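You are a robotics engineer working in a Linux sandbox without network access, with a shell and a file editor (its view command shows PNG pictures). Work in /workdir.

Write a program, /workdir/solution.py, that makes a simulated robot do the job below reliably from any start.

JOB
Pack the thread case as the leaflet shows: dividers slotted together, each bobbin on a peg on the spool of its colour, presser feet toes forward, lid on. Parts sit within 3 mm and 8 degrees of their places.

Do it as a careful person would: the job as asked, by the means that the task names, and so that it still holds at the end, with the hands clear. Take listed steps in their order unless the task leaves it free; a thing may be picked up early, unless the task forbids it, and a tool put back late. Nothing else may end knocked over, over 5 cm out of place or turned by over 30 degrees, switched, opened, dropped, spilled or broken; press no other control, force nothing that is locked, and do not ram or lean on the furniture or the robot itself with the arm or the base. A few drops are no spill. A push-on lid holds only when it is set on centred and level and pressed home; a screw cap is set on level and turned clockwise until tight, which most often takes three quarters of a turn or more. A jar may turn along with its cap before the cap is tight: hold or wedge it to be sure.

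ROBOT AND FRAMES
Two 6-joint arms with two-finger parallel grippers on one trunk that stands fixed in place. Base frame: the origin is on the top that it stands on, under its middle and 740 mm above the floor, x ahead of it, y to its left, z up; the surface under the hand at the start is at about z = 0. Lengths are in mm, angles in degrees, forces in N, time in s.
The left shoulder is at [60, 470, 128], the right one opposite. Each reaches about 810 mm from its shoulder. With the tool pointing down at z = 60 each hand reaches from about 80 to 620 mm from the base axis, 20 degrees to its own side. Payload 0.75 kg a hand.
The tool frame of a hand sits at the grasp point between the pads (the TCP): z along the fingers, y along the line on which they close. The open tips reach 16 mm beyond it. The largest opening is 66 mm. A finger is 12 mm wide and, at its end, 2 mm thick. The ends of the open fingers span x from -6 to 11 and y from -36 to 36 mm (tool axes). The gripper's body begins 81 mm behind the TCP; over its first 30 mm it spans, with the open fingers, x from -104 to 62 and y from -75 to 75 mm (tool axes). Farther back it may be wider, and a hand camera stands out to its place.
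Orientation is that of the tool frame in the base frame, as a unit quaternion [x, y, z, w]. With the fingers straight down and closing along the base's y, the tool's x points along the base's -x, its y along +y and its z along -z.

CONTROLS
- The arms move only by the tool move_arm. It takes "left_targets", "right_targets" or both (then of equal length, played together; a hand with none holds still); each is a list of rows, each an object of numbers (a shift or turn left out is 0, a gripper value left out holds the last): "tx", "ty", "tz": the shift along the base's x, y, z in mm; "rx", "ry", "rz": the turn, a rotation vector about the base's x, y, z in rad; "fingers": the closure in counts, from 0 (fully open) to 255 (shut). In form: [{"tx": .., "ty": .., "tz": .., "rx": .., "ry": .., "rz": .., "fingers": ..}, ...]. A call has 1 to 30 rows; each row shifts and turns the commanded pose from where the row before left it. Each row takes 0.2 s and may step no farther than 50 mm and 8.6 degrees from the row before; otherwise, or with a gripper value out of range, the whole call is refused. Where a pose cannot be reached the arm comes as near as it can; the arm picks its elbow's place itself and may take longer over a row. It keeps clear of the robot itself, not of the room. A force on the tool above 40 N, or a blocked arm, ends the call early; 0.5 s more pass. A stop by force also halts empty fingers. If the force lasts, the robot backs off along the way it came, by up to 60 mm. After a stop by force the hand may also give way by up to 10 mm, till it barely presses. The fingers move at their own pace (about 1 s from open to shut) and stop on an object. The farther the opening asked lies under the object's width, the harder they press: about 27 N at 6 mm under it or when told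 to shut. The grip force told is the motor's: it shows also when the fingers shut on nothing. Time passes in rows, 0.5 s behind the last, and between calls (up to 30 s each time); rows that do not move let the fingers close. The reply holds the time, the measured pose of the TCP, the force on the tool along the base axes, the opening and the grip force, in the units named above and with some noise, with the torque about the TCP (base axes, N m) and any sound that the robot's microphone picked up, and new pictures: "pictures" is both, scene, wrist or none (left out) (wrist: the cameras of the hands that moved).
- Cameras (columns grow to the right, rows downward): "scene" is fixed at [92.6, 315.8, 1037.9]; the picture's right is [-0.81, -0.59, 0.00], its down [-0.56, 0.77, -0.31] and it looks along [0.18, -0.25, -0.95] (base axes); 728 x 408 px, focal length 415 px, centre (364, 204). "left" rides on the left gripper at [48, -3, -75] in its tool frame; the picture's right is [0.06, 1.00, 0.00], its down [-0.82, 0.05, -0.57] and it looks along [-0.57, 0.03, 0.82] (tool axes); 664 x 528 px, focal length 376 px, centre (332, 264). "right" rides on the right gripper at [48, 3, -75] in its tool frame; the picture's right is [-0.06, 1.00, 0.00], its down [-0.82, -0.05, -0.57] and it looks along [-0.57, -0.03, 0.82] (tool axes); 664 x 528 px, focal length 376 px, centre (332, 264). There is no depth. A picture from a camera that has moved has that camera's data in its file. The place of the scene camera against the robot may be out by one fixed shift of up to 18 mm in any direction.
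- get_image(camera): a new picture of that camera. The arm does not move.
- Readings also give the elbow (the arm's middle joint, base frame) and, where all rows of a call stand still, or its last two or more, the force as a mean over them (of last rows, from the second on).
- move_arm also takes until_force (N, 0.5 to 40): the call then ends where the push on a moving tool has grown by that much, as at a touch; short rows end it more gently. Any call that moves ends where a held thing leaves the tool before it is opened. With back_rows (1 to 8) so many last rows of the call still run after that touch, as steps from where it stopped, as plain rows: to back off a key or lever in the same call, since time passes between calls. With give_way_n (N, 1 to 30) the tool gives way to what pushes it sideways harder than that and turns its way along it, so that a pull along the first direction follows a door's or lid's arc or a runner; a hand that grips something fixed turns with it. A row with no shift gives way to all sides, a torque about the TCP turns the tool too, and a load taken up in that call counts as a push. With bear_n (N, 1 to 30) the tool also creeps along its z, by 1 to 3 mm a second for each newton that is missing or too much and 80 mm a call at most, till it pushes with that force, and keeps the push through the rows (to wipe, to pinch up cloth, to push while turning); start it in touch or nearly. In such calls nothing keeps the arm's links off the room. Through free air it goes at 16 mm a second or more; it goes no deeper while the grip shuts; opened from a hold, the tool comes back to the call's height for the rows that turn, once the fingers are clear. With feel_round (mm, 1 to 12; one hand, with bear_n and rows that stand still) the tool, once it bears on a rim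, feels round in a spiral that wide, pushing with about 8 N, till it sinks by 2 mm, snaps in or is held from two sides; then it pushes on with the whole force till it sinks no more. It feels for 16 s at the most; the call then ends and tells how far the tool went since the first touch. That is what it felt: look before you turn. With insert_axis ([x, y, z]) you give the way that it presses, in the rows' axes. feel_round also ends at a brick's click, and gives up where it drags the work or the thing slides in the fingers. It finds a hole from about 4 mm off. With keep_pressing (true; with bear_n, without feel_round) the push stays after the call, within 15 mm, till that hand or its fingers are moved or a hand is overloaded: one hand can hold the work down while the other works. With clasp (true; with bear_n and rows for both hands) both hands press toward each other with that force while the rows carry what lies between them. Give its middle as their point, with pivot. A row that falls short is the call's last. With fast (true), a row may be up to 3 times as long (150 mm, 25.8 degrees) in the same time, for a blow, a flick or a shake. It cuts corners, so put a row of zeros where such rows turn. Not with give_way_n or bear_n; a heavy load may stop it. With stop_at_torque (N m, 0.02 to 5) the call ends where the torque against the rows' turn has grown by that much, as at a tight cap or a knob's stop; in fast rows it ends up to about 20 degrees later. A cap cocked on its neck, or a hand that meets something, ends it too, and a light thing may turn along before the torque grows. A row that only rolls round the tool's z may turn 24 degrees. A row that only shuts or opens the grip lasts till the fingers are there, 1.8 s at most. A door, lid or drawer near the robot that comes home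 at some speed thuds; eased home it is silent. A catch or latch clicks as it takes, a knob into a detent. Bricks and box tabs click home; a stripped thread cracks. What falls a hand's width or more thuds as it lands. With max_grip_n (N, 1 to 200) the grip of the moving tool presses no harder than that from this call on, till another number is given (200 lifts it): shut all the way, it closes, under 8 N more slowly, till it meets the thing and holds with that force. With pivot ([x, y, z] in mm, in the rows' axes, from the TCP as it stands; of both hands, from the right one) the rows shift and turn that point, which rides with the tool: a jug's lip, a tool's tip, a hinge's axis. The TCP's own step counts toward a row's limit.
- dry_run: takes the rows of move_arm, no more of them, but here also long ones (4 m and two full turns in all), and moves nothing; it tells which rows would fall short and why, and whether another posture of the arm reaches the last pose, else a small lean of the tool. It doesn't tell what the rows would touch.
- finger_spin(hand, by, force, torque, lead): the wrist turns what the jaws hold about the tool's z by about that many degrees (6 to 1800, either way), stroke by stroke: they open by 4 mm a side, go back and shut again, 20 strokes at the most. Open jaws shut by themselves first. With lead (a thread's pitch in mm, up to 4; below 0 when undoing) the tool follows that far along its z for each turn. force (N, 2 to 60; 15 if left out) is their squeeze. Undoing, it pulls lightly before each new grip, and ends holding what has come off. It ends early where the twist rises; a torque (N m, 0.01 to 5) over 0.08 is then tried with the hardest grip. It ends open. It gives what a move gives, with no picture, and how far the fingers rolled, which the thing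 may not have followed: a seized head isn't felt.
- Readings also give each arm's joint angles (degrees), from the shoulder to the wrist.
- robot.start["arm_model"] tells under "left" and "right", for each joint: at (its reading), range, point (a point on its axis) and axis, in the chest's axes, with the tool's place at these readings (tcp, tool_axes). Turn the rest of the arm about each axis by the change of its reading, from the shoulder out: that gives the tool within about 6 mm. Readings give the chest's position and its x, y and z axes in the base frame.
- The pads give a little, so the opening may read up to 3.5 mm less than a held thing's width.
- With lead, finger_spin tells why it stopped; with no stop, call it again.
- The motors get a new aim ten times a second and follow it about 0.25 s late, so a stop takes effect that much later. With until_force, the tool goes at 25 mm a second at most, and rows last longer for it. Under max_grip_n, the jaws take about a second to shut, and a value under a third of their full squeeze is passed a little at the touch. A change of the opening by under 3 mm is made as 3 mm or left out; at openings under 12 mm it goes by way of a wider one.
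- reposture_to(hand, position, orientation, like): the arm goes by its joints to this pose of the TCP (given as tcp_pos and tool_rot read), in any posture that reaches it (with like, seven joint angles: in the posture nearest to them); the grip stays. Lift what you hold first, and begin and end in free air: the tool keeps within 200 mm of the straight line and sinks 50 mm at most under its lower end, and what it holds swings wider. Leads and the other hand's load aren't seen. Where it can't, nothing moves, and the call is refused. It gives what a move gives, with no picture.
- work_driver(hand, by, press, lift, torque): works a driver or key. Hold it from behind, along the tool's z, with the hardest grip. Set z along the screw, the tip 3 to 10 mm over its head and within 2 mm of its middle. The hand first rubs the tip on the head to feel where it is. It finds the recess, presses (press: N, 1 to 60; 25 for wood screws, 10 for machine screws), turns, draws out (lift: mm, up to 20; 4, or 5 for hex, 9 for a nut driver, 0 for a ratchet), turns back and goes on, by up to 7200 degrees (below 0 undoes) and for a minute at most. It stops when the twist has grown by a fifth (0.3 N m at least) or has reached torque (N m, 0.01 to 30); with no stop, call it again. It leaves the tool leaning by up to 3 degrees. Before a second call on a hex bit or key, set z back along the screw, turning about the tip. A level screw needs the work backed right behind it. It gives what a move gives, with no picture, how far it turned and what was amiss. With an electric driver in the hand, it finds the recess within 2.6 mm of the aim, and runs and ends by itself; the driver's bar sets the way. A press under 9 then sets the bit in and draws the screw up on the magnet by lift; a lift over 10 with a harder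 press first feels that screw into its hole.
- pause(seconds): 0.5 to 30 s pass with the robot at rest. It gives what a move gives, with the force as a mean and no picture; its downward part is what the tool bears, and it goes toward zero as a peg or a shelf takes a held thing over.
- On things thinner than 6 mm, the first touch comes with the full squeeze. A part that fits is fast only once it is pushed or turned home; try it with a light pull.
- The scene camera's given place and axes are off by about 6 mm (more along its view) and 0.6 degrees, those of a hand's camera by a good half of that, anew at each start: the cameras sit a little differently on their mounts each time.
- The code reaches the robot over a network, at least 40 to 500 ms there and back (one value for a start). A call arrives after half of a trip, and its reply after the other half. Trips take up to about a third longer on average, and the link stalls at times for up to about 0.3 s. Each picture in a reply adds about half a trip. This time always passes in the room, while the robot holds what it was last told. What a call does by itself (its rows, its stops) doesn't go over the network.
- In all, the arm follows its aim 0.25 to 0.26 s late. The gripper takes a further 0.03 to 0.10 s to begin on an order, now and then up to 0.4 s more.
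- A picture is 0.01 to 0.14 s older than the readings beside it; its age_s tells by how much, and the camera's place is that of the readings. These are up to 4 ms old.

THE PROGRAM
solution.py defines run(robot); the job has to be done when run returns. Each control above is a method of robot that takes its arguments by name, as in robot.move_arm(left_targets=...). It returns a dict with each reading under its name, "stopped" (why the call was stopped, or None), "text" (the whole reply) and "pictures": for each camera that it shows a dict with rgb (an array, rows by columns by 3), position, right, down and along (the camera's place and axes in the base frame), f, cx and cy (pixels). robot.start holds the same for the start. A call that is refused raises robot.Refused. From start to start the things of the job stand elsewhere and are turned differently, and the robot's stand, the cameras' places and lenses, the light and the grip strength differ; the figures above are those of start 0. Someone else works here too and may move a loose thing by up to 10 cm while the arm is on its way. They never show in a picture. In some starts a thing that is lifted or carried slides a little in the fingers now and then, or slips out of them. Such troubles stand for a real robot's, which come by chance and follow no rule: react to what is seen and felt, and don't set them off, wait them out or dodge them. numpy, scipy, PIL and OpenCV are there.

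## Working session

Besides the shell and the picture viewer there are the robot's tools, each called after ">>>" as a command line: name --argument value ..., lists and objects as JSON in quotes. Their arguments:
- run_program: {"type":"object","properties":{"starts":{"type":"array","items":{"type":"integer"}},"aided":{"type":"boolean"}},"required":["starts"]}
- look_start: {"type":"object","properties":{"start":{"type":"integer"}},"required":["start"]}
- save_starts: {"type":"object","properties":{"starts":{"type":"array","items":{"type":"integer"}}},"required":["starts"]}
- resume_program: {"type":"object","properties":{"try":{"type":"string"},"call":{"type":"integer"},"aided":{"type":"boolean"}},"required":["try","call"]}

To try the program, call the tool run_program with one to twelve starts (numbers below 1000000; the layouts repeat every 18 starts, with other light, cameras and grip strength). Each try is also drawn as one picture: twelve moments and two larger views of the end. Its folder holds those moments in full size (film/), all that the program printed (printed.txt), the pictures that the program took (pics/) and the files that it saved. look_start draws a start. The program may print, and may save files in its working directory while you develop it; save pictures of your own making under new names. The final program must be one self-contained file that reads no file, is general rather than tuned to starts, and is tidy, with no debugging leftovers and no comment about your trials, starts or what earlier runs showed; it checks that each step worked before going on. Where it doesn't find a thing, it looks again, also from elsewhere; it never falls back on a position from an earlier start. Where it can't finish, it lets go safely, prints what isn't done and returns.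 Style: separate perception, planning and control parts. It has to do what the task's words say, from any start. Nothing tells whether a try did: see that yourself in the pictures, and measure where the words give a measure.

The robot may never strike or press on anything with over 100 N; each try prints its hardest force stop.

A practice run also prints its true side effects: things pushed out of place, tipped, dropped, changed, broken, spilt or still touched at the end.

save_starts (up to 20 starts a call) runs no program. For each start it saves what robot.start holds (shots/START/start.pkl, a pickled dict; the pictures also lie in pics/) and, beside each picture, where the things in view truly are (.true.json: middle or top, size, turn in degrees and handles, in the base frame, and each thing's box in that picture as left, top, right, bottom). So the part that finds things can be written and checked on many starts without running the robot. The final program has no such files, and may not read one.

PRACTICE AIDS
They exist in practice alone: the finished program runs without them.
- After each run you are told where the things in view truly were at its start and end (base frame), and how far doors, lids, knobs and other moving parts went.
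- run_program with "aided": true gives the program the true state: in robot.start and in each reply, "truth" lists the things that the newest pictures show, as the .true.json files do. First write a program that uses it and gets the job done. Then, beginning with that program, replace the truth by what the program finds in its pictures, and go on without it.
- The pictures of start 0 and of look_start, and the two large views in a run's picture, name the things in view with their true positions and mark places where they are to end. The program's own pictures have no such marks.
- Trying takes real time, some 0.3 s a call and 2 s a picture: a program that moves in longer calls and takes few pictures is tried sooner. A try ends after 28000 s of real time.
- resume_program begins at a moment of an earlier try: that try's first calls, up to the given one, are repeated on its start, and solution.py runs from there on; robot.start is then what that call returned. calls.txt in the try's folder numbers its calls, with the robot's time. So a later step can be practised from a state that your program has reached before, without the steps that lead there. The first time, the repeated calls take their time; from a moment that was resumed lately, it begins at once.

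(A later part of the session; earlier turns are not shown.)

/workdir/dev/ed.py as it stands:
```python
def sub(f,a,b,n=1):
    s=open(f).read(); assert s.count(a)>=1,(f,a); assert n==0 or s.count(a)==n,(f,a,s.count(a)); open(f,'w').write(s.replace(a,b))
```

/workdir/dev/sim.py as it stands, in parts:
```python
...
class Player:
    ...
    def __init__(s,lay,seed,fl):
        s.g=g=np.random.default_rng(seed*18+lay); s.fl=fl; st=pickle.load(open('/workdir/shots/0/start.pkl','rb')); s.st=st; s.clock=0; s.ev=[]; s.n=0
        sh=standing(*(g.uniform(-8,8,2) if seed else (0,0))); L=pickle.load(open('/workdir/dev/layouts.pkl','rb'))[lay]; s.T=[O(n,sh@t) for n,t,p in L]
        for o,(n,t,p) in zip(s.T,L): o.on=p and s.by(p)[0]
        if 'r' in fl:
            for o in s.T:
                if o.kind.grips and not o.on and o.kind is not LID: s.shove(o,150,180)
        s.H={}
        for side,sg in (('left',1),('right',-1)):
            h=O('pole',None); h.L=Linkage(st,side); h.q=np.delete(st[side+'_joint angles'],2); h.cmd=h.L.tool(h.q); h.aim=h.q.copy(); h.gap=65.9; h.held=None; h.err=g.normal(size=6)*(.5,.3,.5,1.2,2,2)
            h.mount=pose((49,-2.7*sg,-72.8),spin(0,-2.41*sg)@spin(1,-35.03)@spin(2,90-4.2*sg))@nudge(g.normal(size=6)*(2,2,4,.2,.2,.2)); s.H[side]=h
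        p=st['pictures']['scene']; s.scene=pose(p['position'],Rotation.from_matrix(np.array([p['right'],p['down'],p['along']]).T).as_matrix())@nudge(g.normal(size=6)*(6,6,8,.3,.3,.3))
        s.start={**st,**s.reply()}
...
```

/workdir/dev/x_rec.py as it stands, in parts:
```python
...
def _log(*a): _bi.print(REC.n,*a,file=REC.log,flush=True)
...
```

```bash
cd /workdir/dev && cat p7_plan.py p8_hand.py
```

```text
# ============================================================================
# Planning: where a hand fits, how to hold a part, and the way there
# ============================================================================

class Setback(Exception):
    """A step did not work out; the caller looks again and tries anew."""


BITE = np.array([0, 0, 11.0])
WIDEST, SPREAD = 65.9, 12.0


def heading(position, yaw, pitch):
    """A tool pose that points down, with the fingers leaning ahead by a pitch."""
    return pose(position, spin(2, yaw) @ spin(1, 180 - pitch))


@functools.lru_cache(None)
def gripper_points(gap):
    """Points on the fingers' ends, and on the rest of the gripper, in the tool frame."""
    fingers = [lattice(((-4.9 - 0.37 * up, 4.9 + 0.2 * up), (gap / 2, gap / 2 + 1.5 + 0.45 * up), (16 - up, 16 - up)), 4 + up / 8)
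               for up in range(0, 44, 4)]
    roots = lattice(((-30, 30), (gap / 2, gap / 2 + 25), (-78, -36)), 14)
    boxes = (((-38, 38), (-75, 75), (-115, -78)), ((-104, -38), (-22, 22), (-125, -81)),
             ((36, 66), (-17, 17), (-105, -70)), ((-40, 40), (-40, 40), (-250, -115)))
    fingers = np.vstack(fingers)
    return (np.vstack([fingers, fingers * (1, -1, 1)]),
            np.vstack([roots, roots * (1, -1, 1)] + [lattice(box, 16) for box in boxes]))


@functools.lru_cache(None)
def grasps_of(grip, flips):
    """The tool poses, in a part's frame, that meet a grip."""
    poses = [heading((0, 0, 0), 90 * (1 - grip.axis) + flip, pitch) for flip in flips for pitch in np.arange(-180, 180, 7.5)]
    return np.array([pose(grip.point) @ t @ pose(-BITE) for t in poses])


class Relief:
    """How high things stand over each millimetre of the table, widened by several margins."""

    MARGINS = (0.6, 2, 4, 8, 16)
    CORNER, SIZE = np.array([-200, -800]), np.array([1100, 1600])

    def __init__(self, bodies):
        solids = sorted((apply(t, solid) for shape, t in bodies for solid in shape.solids), key=lambda solid: solid[:, 2].max())
        self.maps = np.zeros((len(self.MARGINS), *self.SIZE[::-1]), np.uint16)
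        for layer, margin in zip(self.maps, self.MARGINS):
            layer[:] = 5 * margin
            for solid in solids:
                outline = cv2.convexHull(np.round((solid[:, :2] - self.CORNER) * 16).astype(np.int32))
                height = int(10 * (solid[:, 2].max() + 0.6 * margin))
                cv2.fillConvexPoly(layer, outline, height, shift=4)
                cv2.polylines(layer, [outline], True, height, max(int(2 * margin - 1), 1), shift=4)

    def room(self, poses, points):
        """For each pose, how many of the margins the points keep."""
        placed = points.astype(np.float32) @ poses[:, :3, :3].transpose(0, 2, 1).astype(np.float32)
        placed += (poses[:, None, :3, 3] - np.r_[self.CORNER - 0.5, 0]).astype(np.float32)
        x, y = (np.clip(placed[..., i].astype(np.int32), 0, self.SIZE[i] - 1) for i in (0, 1))
        cells, heights = y * self.SIZE[0] + x, 10 * placed[..., 2]
        kept, left = np.zeros(len(poses), int), np.arange(len(poses))
        for layer in self.maps:
            left = left[(heights[left] > layer.ravel()[cells[left]]).all(1)]
            kept[left] += 1
        return kept


class Place:
    """Where a part is to rest: a pose in a parent, and the heights over it at which the part enters a close fit."""

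    def __init__(self, parent, local, lips=(), skyline=0):
        self.parent, self.local, self.lips, self.depth = parent, local, lips, max(lips, default=0)
        self.hover = max(self.depth + 25, 45, skyline + 8 - self.pose[2, 3])

    @property
    def pose(self):
        return self.parent.pose @ self.local


class Hold:
    """A way to take a part to a place: the hand, the grip, and the tool's pose in the part."""

    def __init__(self, cost, hand, grip, grasp, place):
        self.cost, self.hand, self.grip, self.grasp, self.place = cost, hand, grip, grasp, place


class Planner:
    FINGER_COSTS = np.array([3, 1, 0.3, 0, 0])
    BODY_COSTS = np.array([np.inf, np.inf, np.inf, 4, 0.8, 0])
    TRAVEL_HEIGHT, RELAY_COST = 110, 9

    def __init__(self, world):
        self.world = world

    def relief(self, *but):
        return Relief([(thing.kind.shape, thing.pose) for thing in self.world.known() if thing.rides_on_table() and thing not in but])

    @staticmethod
    def strain(hand, tools, bend=15):
        """How awkward each tool pose is for an arm; infinite where it cannot be reached."""
        q = hand.tool.angles(tools)
        lean = np.degrees(np.arccos(np.clip(-tools[..., 2, 2], -1, 1)))
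        excess = np.stack([lean / 30, (61 - q[..., 2]) / 18, (q[..., 2] - 150) / 10, (np.abs(q[..., 3]) - 60) / 60,
                           (35 - q[..., 4]) / 15, (q[..., 4] - 110) / 10, (np.abs(q[..., 5]) - 145) / 15])
        return np.where(hand.linkage.allows(q, bend) & (lean < 72), (np.maximum(excess, 0) ** 2).sum(0), np.inf)

    def stances(self, hand, relief, tools, gap, rise, graze=np.inf):
        """The cost of coming straight down on each tool pose; without a relief, for the arm alone."""
        cost = np.full(tools.shape[:-2], np.inf)
        down = tools[..., 2, 2] < -0.3
        cost[down] = np.maximum(self.strain(hand, tools[down]), 0.7 * self.strain(hand, raised(tools[down], rise), 10))
        if relief is not None:
            for points, costs in zip(gripper_points(round(min(gap, WIDEST))), (np.r_[graze, self.FINGER_COSTS], self.BODY_COSTS)):
                usable = np.isfinite(cost)
                cost[usable] += costs[relief.room(tools[usable], points)]
        return cost

    def options(self, kind, t, hands, relief, spread, rise):
        """For a part at a pose: the costs of all grasps (by the part's turn and the grasp) for each hand and grip."""
        flips = (0,) if kind.shape.round else (0, 180)
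        return {(hand, grip): self.stances(hand, relief, t @ kind.turns[:, None] @ grasps_of(grip, flips), grip.width + spread, rise)
                for hand in hands for grip in kind.grips}

    @staticmethod
    def join(kind, takes, leaves, place):
        """The cheapest hold that is among the options at both ends."""
        totals = {key: takes[key].min(0) + leaves[key].min(0) + key[1].cost for key in takes}
        hand, grip = key = min(totals, key=lambda key: totals[key].min())
        best = totals[key].argmin()
        grasp = grasps_of(grip, (0,) if kind.shape.round else (0, 180))[best]
        return Hold(totals[key][best], hand, grip, kind.turns[takes[key][:, best].argmin()] @ grasp, place)

    def direct(self, thing, place, hands):
        kind, relief = thing.kind, self.relief(thing)
        takes = self.options(kind, thing.pose, hands, relief, SPREAD, 30)
        return self.join(kind, takes, self.options(kind, place.pose, hands, relief, 5, place.hover), place)

    def free_spots(self, relief, radius):
        """Bare spots of the table between the arms, those that both reach best first."""
        bare = (relief.maps[0, ::10, ::10] < 10).astype(np.uint8)
        room = 10 * cv2.distanceTransform(bare, cv2.DIST_L2, 5)[::3, ::3]
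        spots = np.stack(np.meshgrid(*(np.arange(0, size, 30) for size in Relief.SIZE)), -1) + Relief.CORNER
        x, y = np.moveaxis(spots, -1, 0)
        merit = np.minimum(room - radius, 45) * 3 - np.hypot(x - 60, np.abs(y) + 470)
        usable = (room > radius + 14) & (x > 40) & (x < 520) & (np.abs(y) < 340)
        return spots[usable][np.argsort(-merit[usable])]

    def stopovers(self, thing, relief, lying):
        """Places on the table where a part may be set down on its way."""
        kind, spots = thing.kind, []
        for spot in self.free_spots(relief, np.linalg.norm(kind.shape.hull[:, :2], axis=1).max()):
            if all(np.linalg.norm(spot - other) > 55 for other in spots):
                spots.append(spot)
        poses = [standing(*spot, 0, yaw) @ rest for spot in spots[:14] for rest in kind.rests[:1 + 3 * lying]
                 for yaw in ([0] if kind.shape.round and tilt_of(rest) < 1 else range(0, 360, 30))]
        return [Place(self.world.table, t) for t in poses]

    def transfer(self, thing, place):
        """The hold that takes a part to its place or, if there is no good one, to a stopover."""
        hands, kind, relief = self.world.hands, thing.kind, self.relief(thing)
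        takes = self.options(kind, thing.pose, hands, relief, SPREAD, 30)
        leaves = self.options(kind, place.pose, hands, relief, 5, place.hover)
        best = self.join(kind, takes, leaves, place)
        if best.cost < self.RELAY_COST + 3:
            return best

        def via(stop, among):
            there = self.options(kind, stop.pose, hands, among, SPREAD, 30)
            first = self.join(kind, takes, there, stop)
            first.cost += self.join(kind, there, leaves, place).cost + self.RELAY_COST
            return first

        stops = self.stopovers(thing, relief, tilt_of(thing.pose) > 30)
        rough = sorted((via(stop, None) for stop in stops), key=lambda hold: hold.cost)
        best = min([best] + [via(hold.place, relief) for hold in rough[:12]], key=lambda hold: hold.cost)
        if not np.isfinite(best.cost):
            raise Setback(f'no way to take the {thing.name} to its place')
        return best

    def turn_at(self, hand, place, relief=None):
        """The cost of setting the held part down at a place, and its best turn there. A laden part keeps its heading."""
        turns = hand.held.kind.turns[:1 if self.world.load_of(hand.held) else None]
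        tools = place.pose @ turns @ inverse(hand.held.local)
        costs = self.stances(hand, relief or self.relief(), tools, hand.gap + 5, place.hover, graze=10)
        costs = costs + np.nan_to_num(np.abs(hand.tool.angles(tools) - hand.tool.q)[:, 5]) / 500
        return costs.min(), turns[costs.argmin()]

    def opening(self, hand):
        """How wide the fingers can open to let go without touching the neighbours."""
        relief, tool = self.relief(*hand.held.place.parent.chain()[1:]), hand.tool.pose[None]
        gaps = np.clip(hand.gap + np.array([14, 11, 8.5, 6]), 13, WIDEST)
        return next((gap for gap in gaps if relief.room(tool, gripper_points(round(gap))[0])[0] > 1), gaps[-1])

    def refuge(self, hand):
        """The best place on the table for the held part, upright if that can be."""
        relief = self.relief()
        places = self.stopovers(hand.held, relief, True)
        costs = [self.turn_at(hand, place, relief)[0] + 20 * (tilt_of(place.local) > 1) for place in places]
        if not np.isfinite(costs).any():
            raise Setback(f'there is no place to set the {hand.held.name} down')
        return places[np.argmin(costs)]

    def lookout(self, hand, tool):
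        """A tool pose above and behind another, from which the open hand sees what is there."""
        tools = np.array([raised(tool, up) @ pose((0, 0, -back)) for up, back in ((25, 50), (45, 30), (15, 75), (60, 60), (35, 15), (90, 90))])
        return tools[np.argmin(self.stances(hand, self.relief(), tools, WIDEST, 0) + 0.7 * np.arange(len(tools)))]

    def vantage(self, hand, point, distance, wish):
        """The cost of the best tool pose from which the camera sees a point clear of the fingers, and that pose."""
        ahead = hand.camera.local[:3, 3] + distance * np.array([-np.sin(0.3), 0, np.cos(0.3)])
        tools = np.array([heading(point, yaw, pitch) @ pose(-ahead) for yaw in range(0, 360, 15) for pitch in range(-15, 60, 15)])
        costs = self.stances(hand, self.relief(), tools, WIDEST, 0) + wish(tools)
        costs = costs + np.nan_to_num(np.abs(hand.tool.angles(tools) - hand.tool.q).max(1)) / 150
        return costs.min(), tools[costs.argmin()]

    def route(self, hand, goal, gap):
        """Joint readings for the way up, across and down to a tool pose."""
        relief, start = self.relief(), hand.tool.pose
        points = [cloud for width in {gap, hand.gap} for cloud in gripper_points(round(width))]
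        points = np.vstack(points + ([apply(hand.held.local, hand.held.kind.skin)] if hand.held else []))
        lowest = [apply(t, points)[:, 2].min() for t in (start, goal)]
        near = np.linalg.norm(apply(start, points) - apply(goal, points), axis=1).max() < 110
        for level in [0] * int(near) + list(self.TRAVEL_HEIGHT + np.array([0, 25, 60, 110, 170])):
            ends = [hand.linkage.pulled_in(raised(t, level - low)) if low < level else t for t, low in zip((start, goal), lowest)]
            a, b = hand.tool.angles(ends[0]) if lowest[0] < level else hand.tool.q, hand.tool.angles(ends[1])
            if hand.linkage.allows(b, 6) and np.isfinite(a).all():
                across = np.array([hand.tool.pose_at(q) for q in np.linspace(a, b, int(np.abs(a - b).max() / 2) + 3)])
                room = relief.room(across, points)
                if room.min() >= min(4, room[0], room[-1]) and room[1:].min() >= 2:
                    return (hand.line(start, ends[0], 40) if lowest[0] < level else []) + [b] + \
                        (hand.line(ends[1], goal, 30) if lowest[1] < level else [])
        raise Setback(f'no clear way for the {hand.side} hand')


# ============================================================================
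# Control: one arm with its gripper and camera
# ============================================================================

class Hand:
    """Moves one arm by its joints, making up for their droop and friction."""

    PLAY = np.array([0.27, 0.17, 0.39, 0.05, 0.04, 0.2])
    PLAY_BY_LOAD = np.array([0, 0.063, 0, 0, 0, 0])
    DROOP = np.array([0, 0.06, 0.19, 0, 0.09, 0])
    DROOP_BY_LOAD = np.array([0, 0.14, 0.09, 0, 0, 0])

    def __init__(self, robot, side, belief, readings):
        self.robot, self.side, self.belief = robot, side, belief
        self.linkage = Linkage(robot.start, side)
        self.sign = 1 if side == 'left' else -1
        self.tool = belief.add(Tool(self.linkage, self.angles_in(readings)), Tool.DOUBT)
        mount = pose((49, -2.7 * self.sign, -72.8), spin(0, -2.41 * self.sign) @ spin(1, -35.03) @ spin(2, 90 - 4.2 * self.sign))
        self.camera = belief.add(Frame(self.tool, mount), (3, 3, 5.5, 0.25, 0.25, 0.25))
        self.droop, self.aim, self.held = self.DROOP.copy(), None, None
        self.read(readings)

    def angles_in(self, reply):
        """The joint angles, from the joints' and the tool's readings together."""
        told = pose(reply[self.side + '_tcp_pos'], Rotation.from_quat(reply[self.side + '_tool_rot']).as_matrix())
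        q = np.delete(reply[self.side + '_joint angles'], 2)
        tool, slopes = self.linkage.tool(q), self.linkage.slopes(q)
        miss = np.r_[told[:3, 3] - tool[:3, 3], step_of(pose(rotation=told[:3, :3] @ tool[:3, :3].T))[3:]]
        return q + np.linalg.solve(slopes.T @ slopes + 6 * np.eye(6), slopes.T @ miss)

    def read(self, reply):
        self.belief.moved(self.tool, self.angles_in(reply))
        self.gap = reply[self.side + '_finger_gap']
        self.picture = (reply.get('pictures') or {}).get(self.side)

    def hold(self, thing):
        self.held, self.linkage.payload = thing, thing.kind.mass if thing else 0.0

    def anchor(self):
        """Gives the arm a command that is known exactly, right where it stands."""
        self.aim = self.tool.q - self.droop_at(self.tool.q)
        tool = self.linkage.tool(self.aim)
        self.call(self.robot.reposture_to, hand=self.side, position=tool[:3, 3].tolist(),
                  orientation=Rotation.from_matrix(tool[:3, :3]).as_quat().tolist(), like=np.insert(self.tool.q, 2, 0).tolist())

    def droop_at(self, q):
        return self.droop + self.DROOP_BY_LOAD * self.linkage.loads(q)

    def aim_for(self, q, lead):
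        aim = q - self.droop_at(q) + lead * (self.PLAY + self.PLAY_BY_LOAD * np.abs(self.linkage.loads(q)))
        aim[2] = max(aim[2], Linkage.STRAIGHT + 5)
        return aim

    def rows_between(self, aims):
        tools = [self.linkage.tool(aim) for aim in aims]
        return np.array([np.r_[b[:3, 3] - a[:3, 3], Rotation.from_matrix(b[:3, :3] @ a[:3, :3].T).as_rotvec()]
                         for a, b in zip(tools, tools[1:])])

    def follow(self, path, gap=None, picture=False, free=True):
        """Goes through a list of joint readings. Only a free move teaches the arm its droop."""
        if not np.isfinite(path).all():
            raise Setback(f'the {self.side} arm does not reach')
        if self.aim is None:
            self.anchor()
        rows, last, lead = [], self.tool.q, np.zeros(6)
        for q in path:
            lead = np.clip(lead + (q - last) / 0.12, -1, 1)
            start, end = self.aim + np.clip(self.aim_for(last, lead) - self.aim, -1.6, 1.6), self.aim_for(q, lead)
            for count in itertools.count(max(1, int(np.abs(q - last).max() / 9))):
                leg = self.rows_between([self.aim] + list(np.linspace(start, end, count + 1)[1:]))
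                if np.linalg.norm(leg[:, :3], axis=1).max() < 45 and np.linalg.norm(leg[:, 3:], axis=1).max() < 0.145:
                    break
            rows += [dict(zip(('tx', 'ty', 'tz', 'rx', 'ry', 'rz'), row.tolist())) for row in leg]
            last, self.aim = q, end
        if gap is not None:
            rows[0]['fingers'] = self.counts(gap)
        far = np.abs(last - self.tool.q).max() > 15
        self.send(rows + [{}], picture)
        if free:
            self.droop += (self.tool.q - last) * (0.5 if far else 0.25)

    def send(self, rows, picture=False, **options):
        for first in range(0, len(rows), 30):
            wanted = 'wrist' if picture and first + 30 >= len(rows) else 'none'
            self.call(self.robot.move_arm, **{self.side + '_targets': rows[first:first + 30]}, pictures=wanted, **options)

    def call(self, control, **arguments):
        try:
            reply = control(**arguments)
            self.read(reply)
            trouble = reply['stopped'] or 'out of reach' in reply['text'] and 'out of reach'
        except self.robot.Refused as refusal:
            trouble = str(refusal)
        if trouble:
            self.aim = None
            raise Setback(f'the {self.side} arm stopped: {trouble}')

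    def line(self, start, goal, spacing):
        """Joint readings along the straight way between two poses of the fingers."""
        step = step_of(inverse(start) @ goal)
        count = int(max(np.linalg.norm(step[:3]), 4 * np.linalg.norm(step[3:])) / spacing) + 1
        path = [self.tool.angles(start @ nudge(step * share)) for share in np.arange(1, count + 1) / count]
        if not self.linkage.allows(np.array(path), 3).all():
            raise Setback(f'the {self.side} arm does not reach')
        return path

    def glide(self, goal, spacing=12, **options):
        self.follow(self.line(self.tool.pose, goal, spacing), **options)

    def settle(self, goal, points, within, upward=0.4):
        """Small moves till some points of the tool are where the goal has them. A nearly right wrist is left alone."""
        for _ in range(3):
            now = self.tool.pose
            miss = apply(goal, points) - apply(now, points)
            if np.linalg.norm(miss * (1, 1, upward), axis=1).max() < within:
                return
            turn = step_of(pose(rotation=goal[:3, :3] @ now[:3, :3].T))[3:]
            if np.linalg.norm(turn[:2]) > 0.9:
                self.glide(goal)
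                continue
            slopes = (carry_step(pose(now[:3, 3] - apply(now, points.mean(0)))) @ self.linkage.slopes(self.tool.q))[[0, 1, 2, 5]]
            step = np.linalg.solve(slopes[:, [0, 1, 2, 5]], np.r_[miss.mean(0), turn[2]])
            self.follow([self.tool.q + np.insert(step, 3, (0, 0))])

    def wiggle(self, seat, top, bottom, width):
        """Lowers the held part from one height over its seat to another, rubbing it to and fro so that it finds its way in."""
        beat = 2 * np.pi * np.arange(1, 29)
        fade = np.minimum(np.arange(27, -1, -1) / 4, 1)
        length = width * (1.8 if self.held.kind.shape.radius > 50 else 1)
        steps = zip(fade * length * np.sin(beat / 25), fade * width * np.sin(beat / 6), np.linspace(top, bottom, 28), fade * 0.4 * np.sin(beat / 10))
        self.follow([self.tool.angles(seat @ standing(*step) @ inverse(self.held.local)) for step in steps], free=False)

    def counts(self, gap):
        return float(np.clip(255 * (1 - gap / WIDEST), 0, 255))

    def open(self, gap):
        """Stops pressing, so that the fingers do not spring off what they hold, and opens them."""
        self.hold(None)
        self.follow([self.tool.q], free=False)
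        self.send([{'fingers': self.counts(gap)}, {}])

    def shut(self, force):
        self.send([{'fingers': 255}, {}], max_grip_n=force)

    def snap(self):
        self.picture = self.robot.get_image(camera=self.side)['pictures'][self.side]
```

```bash
cd /workdir/dev && cat x_rec.py build.py par.sh; tail -20 ../runs/sim_5/log.txt | cut -c1-220
```

```text
# ---- development only: records every reply and logs the steps, so that a try can be replayed offline
import pickle as _pk, traceback as _tb, time as _time, re as _re, builtins as _bi
np.set_printoptions(suppress=True,linewidth=200,precision=1)
class _Rec:
    def __init__(s,robot):
        s.r=robot; s.start=robot.start; s.Refused=robot.Refused; s.live=type(robot).__name__!='Player'; s.n=0; s.pics=0
        s.log=open('log.txt' if s.live or 'sim_' in _os.getcwd() else '/tmp/replay_log.txt','w'); s.f=None; s.ovl=s.live and open('ovl.pkl','wb'); s.put('start',{},robot.start)
    def put(s,name,kw,rep):
        s.last=rep; s.pics+=bool(rep.get('pictures'))
        if not s.live: return
        if s.n%100==0: s.f=open('rec%02d.pkl'%(s.n//100),'wb')
        d=dict(rep); d['pictures']={k:{**p,'rgb':cv2.imencode('.png',np.ascontiguousarray(p['rgb']),[cv2.IMWRITE_PNG_COMPRESSION,1])[1]} for k,p in (rep.get('pictures') or {}).items()}
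        _pk.dump((name,kw,d),s.f); s.f.flush()
    def __getattr__(s,name):
        f=getattr(s.r,name)
        def call(**kw):
            rep=f(**kw); s.n+=1; s.put(name,kw,rep)
            if rep.get('stopped'): _log('STOPPED',rep['stopped'])
            for l in rep['text'].splitlines():
                if _re.search('sound|heard|thud|click',l) and not _re.search(': *none',l,_re.I): _log('SOUND',l[:150])
            return rep
        return call
def _log(*a): _bi.print(REC.n,*a,file=REC.log,flush=True)
def print(*a): _log('!!',*a); _bi.print(REC.n,*a)
def _f(v): return '['+' '.join('%.1f'%x for x in v)+']'
def _wrap(cls,name,after=None,before=None):
    f=getattr(cls,name)
    def g(self,*a,**k):
        b=before(self,*a,**k) if before else None
        r=f(self,*a,**k)
        if after: after(self,r,b,*a,**k)
        return r
    setattr(cls,name,g)
_M={}
_wrap(Probe,'nearest',lambda P,r,b:_M.update(near=r))
_wrap(Probe,'shifted',lambda P,r,b,n:_M.update(wide=r))
_wrap(Probe,'colours',lambda P,r,b,t:_M.get('od') or _M.update(col=r))
_wrap(Probe,'outdone',lambda P,r,b,*a:_M.update(far=r),lambda *a:_M.update(od=1))
_FOUND=[]
_wrap(World,'sightings',lambda W,r,b,*a:_FOUND.extend(r))
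def _m0(W,v,th,*a,**k): _M.clear(); return W.belief.guess(v.camera,th)[0]
def _m1(W,r,b,v,th,loose=False,wary=False):
    if loose or wary or th.kind is CASE:
        d=inverse(b)@W.belief.guess(v.camera,th)[0]; n,w=_M.get('near'),_M.get('wide')
        _log('   m',th.name,r,'%.2f %.2f w%.0f%s%s'%((w or n).match if n else 0,*_M['col'],' SHIFT %.2f/%d>%.2f/%d'%(n.match,n.count,w.match,w.count) if w else '',' FAR'*bool(_M.get('far'))) if 'col' in _M else '-',_f(step_of(d)) if r else '')
        t=inverse(v.camera.pose)@th.pose; P=visible_edges(v,th.kind.shape,t,W.bodies(v.camera,th),W.table_in(v)[:3,2],600)[0]
        if REC.live: _pk.dump((REC.n,th.name,v.project(apply(t,P)).astype('f4'),v.project(apply(t,th.kind.shape.hull)).astype('f4')),REC.ovl); REC.ovl.flush()
_wrap(World,'measure',_m1,_m0)
def _truth(th):
    nm={'case':'thread case','peg':'bobbin peg'}.get(th.name,th.name.replace(' foot',' presser foot') if th.name.endswith('foot') else th.name)
    c=[np.array(t['centre']) for t in REC.last.get('truth') or [] if t['name']==nm]; m=apply(th.pose,th.kind.shape.middle)
    return min((x-m for x in c),key=np.linalg.norm) if c else None
def _wb(H,r,b,v,hand,pl,wary):
    if isinstance(pl.parent,Thing):
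        a,c=_truth(hand.held),_truth(pl.parent)
        if a is not None and c is not None: _log('   true-est',_f(a-c))
_wrap(Handler,'watch_both',_wb)
_wrap(Hand,'wiggle',lambda h,r,b,seat,top,bottom,w:_log('   wiggle miss',_f((h.held.pose-raised(seat,bottom))[:3,3]),'F',_f(REC.last[h.side+'_ft_force'])))
def _named():
    d={k:v for k,v in globals().items() if isinstance(v,Kind) or isinstance(v,type) and v.__module__==Kind.__module__}
    for n in ('SPOOLS','BOBBINS','FEET'): d.update({n+c:k for c,k in globals()[n].items()})
    d['robot']=REC; return d
def _save(J,th,pl):
    ids={id(v):k for k,v in _named().items()}
    class P(_pk.Pickler):
        def persistent_id(s,o): return ids.get(id(o))
    for h in J.hands: h.picture=None
    _log('BRING',th.name,'clock',REC.last.get('clock'),'cpu %d real %d'%(_time.process_time(),_time.time()-_T0))
    if REC.live:
        with open('ck%03d.pkl'%REC.n,'wb') as f: P(f).dump(J)
def _load(path):
    d=_named()
    class U(_pk.Unpickler):
        def persistent_load(s,k): return d[k]
    return U(open(path,'rb')).load()
_wrap(Job,'bring',None,_save)
def _off(th): o=inverse(th.place.pose)@th.pose; return _f(np.r_[apply(o-np.eye(4),(0,0,th.kind.shape.middle[2])),tilt_of(o),wrap(yaw_of(o),360/len(th.kind.turns))*(not th.kind.shape.round)])
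_wrap(Job,'inspect',lambda J,r,b:_log('INSPECT',*['%s%s'%(t.name[0]+t.name.split()[-1][:2],_f((t.pose-t.ideal())[:2,3])) for t in J.contents],[t.name for t in r]))
import os as _os
_ONLY={}; _bring=Job.bring
def _b2(J,th,pl):
    if _re.search(_ONLY.get(_os.getcwd().split('start')[-1],''),th.name): return _bring(J,th,pl)
    th.place=pl; Job.inspect=lambda J:[]
Job.bring=_b2
_RESUME=None; _T0=_time.time()
_wrap(World,'find',lambda W,r,b,th,views,*a,**k:_log('find',th.name,len(views),'%.2f'%r,[(round(float(s.score),2),*s.pose[:2,3].round().astype(int).tolist(),round(tilt_of(s.pose))) for s in sorted(_FOUND,key=lambda s:-s.score)[:1 if r>.75 else 3]]),lambda *a,**k:_FOUND.clear())
_wrap(Handler,'pick',lambda H,r,b,th,h:_log(' picked gap %.1f'%h.hand.gap,_f(step_of(h.grasp@th.local))),
      lambda H,th,h:_log('PICK',th.name,h.hand.side,'cost %.1f'%h.cost,_f(th.pose[:3,3]),'grip',_f(h.grip.point),h.grip.axis,'lean %.0f'%(180-tilt_of(th.pose@h.grasp)),'to',getattr(h.place.parent,'name','table')))
_wrap(Handler,'put',lambda H,r,th,hand,pl:_log(' put off',_f(np.r_[(inverse(pl.pose)@th.pose)[:3,3],tilt_of(inverse(pl.pose)@th.pose),wrap(yaw_of(inverse(pl.pose)@th.pose),360/len(th.kind.turns))])),lambda H,hand,pl:hand.held)
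def _g1(h,r,b,goal,*a,**k):
    if k.get('free') is False: _log('   g miss',_f((h.tool.pose-goal)[:3,3]),'F',_f(REC.last[h.side+'_ft_force']))
_wrap(Hand,'glide',_g1)
_wrap(Hand,'settle',lambda h,r,n,goal,P,*w:_log('   settle',REC.n-n,*[_f(x) for x in apply(h.tool.pose-goal,P)]),lambda h,*a:REC.n)
# ---- events for the shadow replay
def _things(J): return [J.case,J.lid,J.leaflet,J.block,*J.cans,*J.dividers,*J.pegs,*J.spools,*J.bobbins,*J.feet,*J.holders,J.world.table,J.world,J.handler,J.world.belief,*J.hands,J.world.wall,J]
_EV=dict(f=None,depth=0,views=0)
def _event(cls,name):
    f=getattr(cls,name)
    def g(self,*a,**k):
        if _EV['f'] and not _EV['depth']:
            ids={id(o):i for i,o in enumerate(_things(JOB))}
            class P(_pk.Pickler):
                def persistent_id(s,o): return ('view',o.tag) if isinstance(o,View) else 'Place' if o is Place else ids.get(id(o))
            P(_EV['f']).dump((REC.n,self,name,() if name in('read','overhead_view') else a,k,[t.lost for t in _things(JOB)[:24]],[t.place for t in _things(JOB)[:24]])); _EV['f'].flush()
        _EV['depth']+=1
        try: r=f(self,*a,**k)
        finally: _EV['depth']-=1
        if name.endswith('_view'): r.tag=REC.n
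        return r
    setattr(cls,name,g)
for _c,_ns in ((Hand,'read hold'),(World,'hand_view overhead_view kept discard measure find take_up set jostled set_down square_up'),(Handler,'watch watch_both watch_place check'),(Belief,'attach')):
    for _n in _ns.split():
        if hasattr(_c,_n): _event(_c,_n)
_wrap(World,'face_case',lambda W,r,b,*a:_log('LABEL %.0f'%r))
_wrap(Descent,'passes',lambda D,r,b,lip,aside,w:r or w or _log('   peck failed',_f(aside)))
_wrap(Planner,'opening',lambda P,r,b,h:_log('   opening +%.0f'%(r-h.gap)))
_survey,_run=surveyed_job,run
def surveyed_job(robot):
    global JOB
    JOB=_load(_RESUME) if _RESUME else _survey(robot)
    if REC.live: _EV['f']=open('events.pkl','wb')
    return JOB
_fill=Job.fill
def _f2(J,things,spots):
    done=[t for t in things if _RESUME and J.in_place(t)]
    left=[s for s in spots if not any(t.place.parent is s[0] and np.allclose(t.place.local,s[1]) for t in done)]
    if left: _fill(J,[t for t in things if t not in done],left)
Job.fill=_f2
def run(robot):
    global REC
    REC=_Rec(robot)
    try: _run(REC)
    except EOFError: raise
    except Exception: print(' | '.join(l.strip() for l in _tb.format_exc().splitlines() if l.strip(' ^~'))[-330:]); _log(_tb.format_exc())
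    import resource as _rs
    print('pics',REC.pics,'cpu %.0f'%_time.process_time(),'real %d'%(_time.time()-_T0),'MB',_rs.getrusage(0).ru_maxrss//1000)
# usage: build.py [tail ...]  -> writes ../solution.py (parts + optional dev tails)
import glob,sys
src=''.join(open(f).read() for f in sorted(glob.glob('/workdir/dev/p[0-9]_*.py')))
for t in sys.argv[1:2]: src+='\n\n'+open(f'/workdir/dev/{t}.py').read()
only=dict(a.split('=') for a in sys.argv if '=' in a); sys.argv=[a for a in sys.argv if '=' not in a]
if only: src+='_ONLY=%r\n'%only
if len(sys.argv)>2: src+='_RESUME=%r\n'%('/workdir/runs/%s/ck%03d.pkl'%(sys.argv[2],int(sys.argv[3])))
compile(src,'solution.py','exec')
open('/workdir/solution.py','w').write(src); print(len(src.splitlines()),'lines')
#!/bin/bash
# par.sh script a b : runs script with two argument lists in parallel
export OMP_NUM_THREADS=1 OPENBLAS_NUM_THREADS=1
python $1 $2 > /tmp/o1 2>&1 &
python $1 $3 > /tmp/o2 2>&1; wait; cat /tmp/o1 /tmp/o2
24    m rack True 0.81 1.00 w8 [-0.2 0.3 0.1 0.0 -0.0 0.0]
24    m long divider True 0.85 1.18 w11 [0.1 0.0 -0.1 0.2 -0.1 -0.0]
25    settle 0 [0.6 0.2 0.5]
27    g miss [-0.6 0.2 -0.8] F [0.0 0.0 0.0]
27  picked gap 3.3 [0.0 0.0 -0.5 0.0 0.1 0.0]
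27 !!  run | File "sol", line 2220, in pack | File "sol", line 2397, in _f2 | File "sol", line 2204, in fill | File "sol", line 2352, in _b2 | File "sol", line 2300, in g | File "sol", line 2190, in bring | File "sol", l
27 Traceback (most recent call last):
  File "sol", line 2402, in run
  File "sol", line 2265, in run
  File "sol", line 2220, in pack
  File "sol", line 2397, in _f2
  File "sol", line 2204, in fill
  File "sol", line 2352, in _b2
  File "sol", line 2300, in g
  File "sol", line 2190, in bring
  File "sol", line 2177, in advance
  File "sol", line 2299, in g
TypeError: <lambda>() got an unexpected keyword argument 'wary'

27 !! pics 17 cpu 56 real 56 MB 271
```

```bash
cd /workdir/dev && cat > /tmp/e.py <<'EOF'
from ed import sub
sub('sim.py',"for o in s.T:\n            if o.name in G","for o in p.T:\n            if o.name in G")
sub('x_rec.py',"lambda H,r,th,hand,pl:_log(' put off'","lambda H,r,th,hand,pl,**k:_log(' put off'")
sub('x_rec.py',"lambda H,hand,pl:hand.held)","lambda H,hand,pl,**k:hand.held)")
EOF
PYTHONPATH=. python /tmp/e.py && python build.py x_rec && time ./par.sh sim.py 5 7:1:s
```

```text
2406 lines
5 OK 361c 347s 360 The thread case is packed.
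7:1:s OK 402c 339s 248 slid oil bottle; 309 slid gold foot; 329 slid white foot; 347 slid black foot; 368 slid lid; 401 The thread case is packed.
real	5m48.111s
user	11m17.019s
sys	0m3.293s
```

```bash
cd /workdir/dev && cat p2_parts.py
```

```text
# ============================================================================
# The parts of the kit (mm; each frame has its origin under the part's middle)
# ============================================================================

TABLE, PLASTER, PAPER, INK = (165, 158, 138), (165, 161, 150), (218, 212, 196), (132, 125, 110)
WHITE, STEEL, BLACK, GOLD = (207, 204, 192), (192, 187, 174), (48, 48, 46), (172, 128, 45)
RED, TEAL, PURPLE = (162, 45, 47), (44, 124, 116), (108, 65, 128)
YELLOW, BLUE, MIRROR, GLASS = (207, 189, 124), (66, 88, 128), (205, 204, 198), (140, 140, 123)
BEECH, OAK, WALNUT, FELT = (165, 137, 97), (143, 116, 82), (90, 67, 50), (58, 64, 59)

FLOOR, LEDGE, BAY, ROW, WALL = 7.0, 22.0, 67.0, 31.0, 33.5


def darker(colour, share):
    return tuple(np.multiply(colour, share))


def case_shape():
    """The label is on the front wall, at -y."""
    boxes = [((-99.5, 99.5), (-60.5, 60.5), (0, FLOOR), FELT), ((-36, 36), (-69, -68.5), (4, 20), WHITE)]
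    for s in (-1, 1):
        for x, y, z in ((107.5, 68.5, (0, LEDGE)), (103.5, 64.5, (LEDGE, 29.5))):
            boxes += [((-x, x), (s * 60.5, s * y), z, WALNUT), ((s * 99.5, s * x), (-60.5, 60.5), z, WALNUT)]
        for rib in np.array([(-6, -2.9), (2.9, 6)]):
            boxes.append(((s * 99.5, s * 94.7), rib, (FLOOR, 28.5), WALNUT))
            boxes += [(rib + x, (s * 60.5, s * 55.7), (FLOOR, 28.5), WALNUT) for x in (-WALL, WALL)]
    return Shape(boxes)


def leaflet_shape():
    """The leaning board with its pictures; it faces -y."""
    slant = pose(rotation=spin(0, -30))
    boxes = [((-218, 218), (0, 3), (z, z + 40), PAPER, slant) for z in range(0, 320, 40)]
    boxes.append(((-218, 218), (3, 170), (0, 1), darker(PAPER, 0.7)))
    prints = [((-188, -118), (210, 242), FELT), ((-65, 12), (32, 72), darker(INK, 0.7)), ((73, 180), (20, 88), darker(INK, 0.8))]
    prints += [((x - 34, x + 34), (210, 240), INK) for x in (-52, 48, 150)]
    prints += [((x - 33, x + 33), (117, 147), INK) for x in (-153, -52, 48, 150)]
    return Shape(boxes + [(x, (-0.1, 0), z, colour, slant) for x, z, colour in prints])


def rack_shape():
    spans = ((-54, -42.6), (-37.4, -2.6), (2.6, 37.4), (42.6, 54))
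    return Shape([((-60, 60), (-56, 56), (0, 10), darker(OAK, 0.75))]
                 + [((x - 6.8, x + 6.8), y, (10, 17.7), darker(OAK, 0.85)) for x in (-42, 42) for y in spans])


def divider_shape(half, notches, side):
    """A plate with chamfered notches in its upper (side 1) or lower (side -1) half."""
    ends = np.r_[-half, np.add.outer(notches, (-2.6, 2.6)).ravel(), half]
    inward = np.r_[0, np.tile((-1.5, 1.5), len(notches)), 0]
    back, root, neck, mouth = 12 + side * np.array([-12, -0.5, 10.5, 12])
    boxes = [((-half, half), (-2, 2), (back, root), BEECH)]
    boxes += [(x, (-2, 2), z, BEECH) for xs, z in ((ends, (root, neck)), (ends + inward, (neck, mouth))) for x in xs.reshape(-1, 2)]
    return Shape(boxes + [((-1.06, 1.06), (-2, 2), (-1.06, 1.06), BEECH, pose((x, 0, neck), spin(1, 45))) for x in (ends + inward)[1:-1]])


def spool_shape(colour):
    return Shape(cones=[(0, 2, 21.9, 21.9, darker(WHITE, 0.7)), (2, 51, 21.4, 21.4, colour), (51, 56, 21.4, 17.9, colour),
                        (56, 57.95, 13.95, 13.95, WHITE), (57.95, 58, 4.7, 4.7, darker(WHITE, 0.33))])


def peg_shape():
    return Shape(cones=[(0, 2.5, 2.6, 3.5, WHITE), (2.5, 16.1, 3.5, 3.5, WHITE), (16.1, 24.3, 10.5, 10.5, WHITE),
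                        (24.3, 36, 2.6, 2.6, WHITE), (36, 38, 2.6, 1.6, WHITE)])


def bobbin_shape(colour):
    return Shape(cones=[(0, 1, 12.5, 12.5, colour), (1, 10, 11.2, 11.2, colour), (10, 10.95, 12.5, 12.5, colour),
                        (10.95, 11, 3, 3, darker(colour, 0.4))])


def oil_shape():
    return Shape(cones=[(0, 46, 20.8, 20.8, YELLOW), (46, 50.5, 20.8, 18.6, YELLOW), (50.5, 55.4, 18.6, 9.4, YELLOW),
                        (55.4, 63.7, 9.5, 9.5, WHITE), (63.7, 78, 4.3, 2, RED)])


def tin_shape():
    return Shape(cones=[(0, 35.7, 22.8, 22.8, BLUE), (35.7, 45, 23.1, 23.1, MIRROR)])


def block_shape():
    boxes = [((-29.5, 29.5), (-23, 23), (0, 28.2), OAK), ((-26, 26), (-19, 19), (28.2, 28.3), darker(OAK, 0.66))]
    for s in (-1, 1):
        boxes.append(((-29.5, 29.5), (s * 18.9, s * 23), (28.2, 38), OAK))
        boxes += [((s * a, s * b), (-18.9, 18.9), (28.2, 38), OAK) for a, b in ((6.9, 12.1), (25.9, 29.5))]
    return Shape(boxes)


def foot_shape(colour):
    """The toes point along -y."""
    boxes = [((-6, 6), (-1, 18), (0, 3.8), colour), ((-3.85, 3.85), (0, 10.8), (3.8, 23.5), colour)]
    boxes += [((-3.85, 3.85), y, (23.5, 38), colour) for y in ((0, 3.2), (7.6, 10.8))]
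    for x in ((-6, -1.1), (1.1, 6)):
        boxes += [(x, (-11, -1), (0, 3.8), colour), (x, (-8, 0), (0, 3.8), colour, pose((0, -11, 0), spin(0, -28)))]
    return Shape(boxes)


class Grip:
    """Where the pads press on a part, along which of its axes they close, and how wide it is there."""

    def __init__(self, point, axis, width, cost=0.0):
        self.point, self.axis, self.width, self.cost = np.array(point, float), axis, width, cost


class Kind:
    """A sort of part: its shape, its symmetry, the ways it can lie and the ways to hold it.

    Its lips are the heights over its seat at which it may catch. It is captive if the seat holds it on all sides.
    """

    def __init__(self, shape, folds=1, tumbles=(), grips=(), force=15.0, lips=(), captive=False, mass=0.0):
        self.shape, self.grips, self.force, self.lips, self.captive = shape, grips, force, lips, captive
        self.turns = np.array([standing(0, 0, 0, yaw) for yaw in np.arange(0, 360, 15 if shape.round else 360 / folds)])
        self.mark, self.loads, self.rests, self.mass = shape, [[]], [np.eye(4)], mass
        for axis, angle in tumbles:
            turn = spin(axis, angle)
            self.rests.append(pose(np.r_[-(turn @ shape.middle)[:2], -(shape.hull @ turn[2]).min()], turn))
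        low, high = shape.hull.min(0), shape.hull.max(0)
        self.sole = np.array([low, (*high[:2], 0)]) * (not shape.round)
        self.skin = lattice(np.c_[low, high], 15) if shape.radius > 50 else shape.hull


def divider_kind(shape, offsets, lips):
    grips = [Grip((s * x, 0, 14), 1, 4, x / 40) for x in offsets for s in ((-1, 1) if x else (1,))]
    return Kind(shape, 2, [(0, 90), (0, 180)], grips, force=27, lips=lips, captive=True)


def spool_kind(colour):
    return Kind(spool_shape(colour), 1, [(1, 90), (1, 180)], [Grip((0, 0, 38), 1, 43.5), Grip((0, 0, 46), 1, 43.5, 0.6)])


def bobbin_kind(colour):
    grips = [Grip((0, 0, 4), 1, 25), Grip((0, 0, 6.5), 1, 25, 0.5)]
    return Kind(bobbin_shape(colour), 1, [(1, 90)], grips, force=20, lips=[14], captive=True)


def foot_kind(colour):
    grips = [Grip((0, 5.4, z), axis, width, cost) for z, cost in ((20, 0), (27, 0.3), (33, 0.8))
             for axis, width in ((0, 7.7), (1, 10.8))]
    return Kind(foot_shape(colour), 1, [(1, 93), (1, -93), (0, -101), (0, 119)], grips, force=25, lips=[10], captive=True)


POLE = Kind(Shape(cones=[(0, 8, 52, 52, BLACK), (8, 600, 34, 34, BLACK)]))
ARM_BASE = Kind(Shape(cones=[(0, 22, 108, 108, BLACK), (22, 170, 86, 86, BLACK)]))
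BACK_WALL = Kind(Shape([((x, x + 200), (186, 260), (0, 600), PLASTER) for x in range(-800, 800, 200)]))
CASE = Kind(case_shape())
LEAFLET = Kind(leaflet_shape())
RACK = Kind(rack_shape(), 2)
BOBBIN_STRIP = Kind(Shape([((-83, 83), (-25.5, 25.5), (0, 16), darker(OAK, 0.93))]), 2)
PEG_STRIP = Kind(Shape([((-82.5, 82.5), (-25.5, 25.5), (0, 26), OAK)]), 2)
LONG_DIVIDER = divider_kind(divider_shape(98.5, (-WALL, WALL), 1), (0, 18, 55, 78), [23])
SHORT_DIVIDER = divider_kind(divider_shape(59.5, (0,), -1), (16, 25, 42), [23, 11.5])
SPOOLS = {'red': spool_kind(RED), 'teal': spool_kind(TEAL), 'purple': spool_kind(PURPLE)}
BOBBINS = {'red': bobbin_kind(RED), 'teal': bobbin_kind(TEAL), 'purple': bobbin_kind(PURPLE)}
FEET = {'gold': foot_kind(GOLD), 'white': foot_kind(STEEL), 'black': foot_kind(BLACK)}
PEG = Kind(peg_shape(), 1, [(1, 66), (1, 90), (1, 120)], [Grip((0, 0, 23.7), 1, 21)], force=20, lips=[16], captive=True)
OIL = Kind(oil_shape(), 1, [(1, 90)], [Grip((0, 0, 35), 1, 42), Grip((0, 0, 41), 1, 42, 0.6)], force=10)
TIN = Kind(tin_shape(), 1, [(1, 90), (1, 180)], [Grip((0, 0, 32), 1, 46), Grip((0, 0, 39), 1, 46, 0.6)])
BLOCK = Kind(block_shape(), 2, [(0, 90), (1, 90), (0, 180)],
             [Grip((0, 0, 31), 1, 46), Grip((0, 0, 31), 0, 59, 0.4), Grip((0, 0, 34), 0, 59, 0.8)], force=20, lips=[23])
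HANDLE = ((-36, 36), (-7.8, 7.8), (73, 97.7), BLACK)
LID = Kind(Shape([((-107.8, 107.8), (-68.6, 68.6), (0, 73), GLASS), HANDLE]), 2, (), [Grip((0, 0, 83), 1, 16)], force=27, lips=[7.5], mass=0.55)
LID.mark = Shape([HANDLE])

RACK_SLOTS = [standing(0, y, 10) for y in (-40, 0, 40)]
BOBBIN_POSTS = [standing(x, 0, 24) for x in (-58, 0, 58)]
RACK.loads = [[(kind.shape, slot) for kind, slot in zip((SHORT_DIVIDER, SHORT_DIVIDER, LONG_DIVIDER), RACK_SLOTS)]]
BOBBIN_STRIP.loads = [[(kind.shape, BOBBIN_POSTS[i - first]) for i, kind in enumerate(BOBBINS.values())] for first in range(3)]
SEATS = [(RACK, RACK_SLOTS, (LONG_DIVIDER, SHORT_DIVIDER)),
         (BOBBIN_STRIP, BOBBIN_POSTS, tuple(BOBBINS.values())),
         (PEG_STRIP, [standing(x, 0, 10) for x in (-56, 0, 56)], (PEG,))]
```

```bash
cd /workdir/dev && mkdir -p ../bak/d && cp *.py ../bak/d/ && tail -n1 ../runs/sim_5/log.txt ../runs/sim_7_1_s/log.txt; grep -h "LABEL\|INSPECT" ../runs/sim_5/log.txt ../runs/sim_7_1_s/log.txt; free -m; ./par.sh sim.py 8:1:d 13:2:dm
```

```text
==> ../runs/sim_5/log.txt <==
360 !! pics 137 cpu 343 real 347 MB 277

==> ../runs/sim_7_1_s/log.txt <==
401 !! pics 150 cpu 337 real 339 MB 234
21 LABEL 12
21 LABEL 12
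21 LABEL 12
339 INSPECT ldi[-0.6 0.4] sdi[0.2 -0.9] sdi[-1.2 0.3] rsp[0.9 0.8] tsp[-1.0 0.2] psp[1.2 0.5] ppe[0.8 0.7] ppe[-1.0 0.3] ppe[1.2 0.7] rbo[0.7 0.7] tbo[-1.1 0.2] pbo[1.2 0.6] fbl[0.7 -0.6] obo[-0.5 -0.9] pti[0.1 0.2] gfo[-0.2 0.8] wfo[0.5 -1.4] bfo[1.4 -0.5] []
22 LABEL 22
22 LABEL 22
22 LABEL 22
361 INSPECT ldi[0.5 0.1] sdi[-0.0 0.2] sdi[-0.2 0.9] rsp[0.6 -0.5] tsp[0.6 -0.1] psp[0.6 -0.9] ppe[0.7 -0.1] ppe[0.6 -1.0] ppe[0.5 -0.5] rbo[0.4 -0.5] tbo[0.6 -0.0] pbo[0.6 -0.9] fbl[0.2 -0.9] obo[1.3 -0.4] pti[-0.4 0.8] gfo[-1.0 -0.8] wfo[-0.6 -0.6] bfo[-0.9 -0.4] []
               total        used        free      shared  buff/cache   available
Mem:            3984         336        3413          13         463        3648
Swap:              0           0           0
Traceback (most recent call last):
  File "/workdir/dev/sim.py", line 123, in <module>
    p=Player(int(lay),int(seed),fl); out=[]
  File "/workdir/dev/sim.py", line 20, in __init__
    sh=standing(*(g.uniform(-8,8,2) if seed else (0,0))); L=pickle.load(open('/workdir/dev/layouts.pkl','rb'))[lay]; s.T=[O(n,sh@t) for n,t,p in L]
                                                            ~~~~~~~~~~~~~~~~~~~~~~~~~~~~~~~~~~~~~~~~~~~~~~~~~~^^^^^
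KeyError: 8
13:2:dm OK 449c 378s 25 moved foot block; 243 dropped foot block rest 2; 243 the right arm stopped: the held thing left the tool; 372 moved case; 378 the right arm does not reach; 380 the right arm does not reach; 399 the case is not where it was; 402 the lid does not sit in the fingers as it should; 448 The thread case is packed.
```

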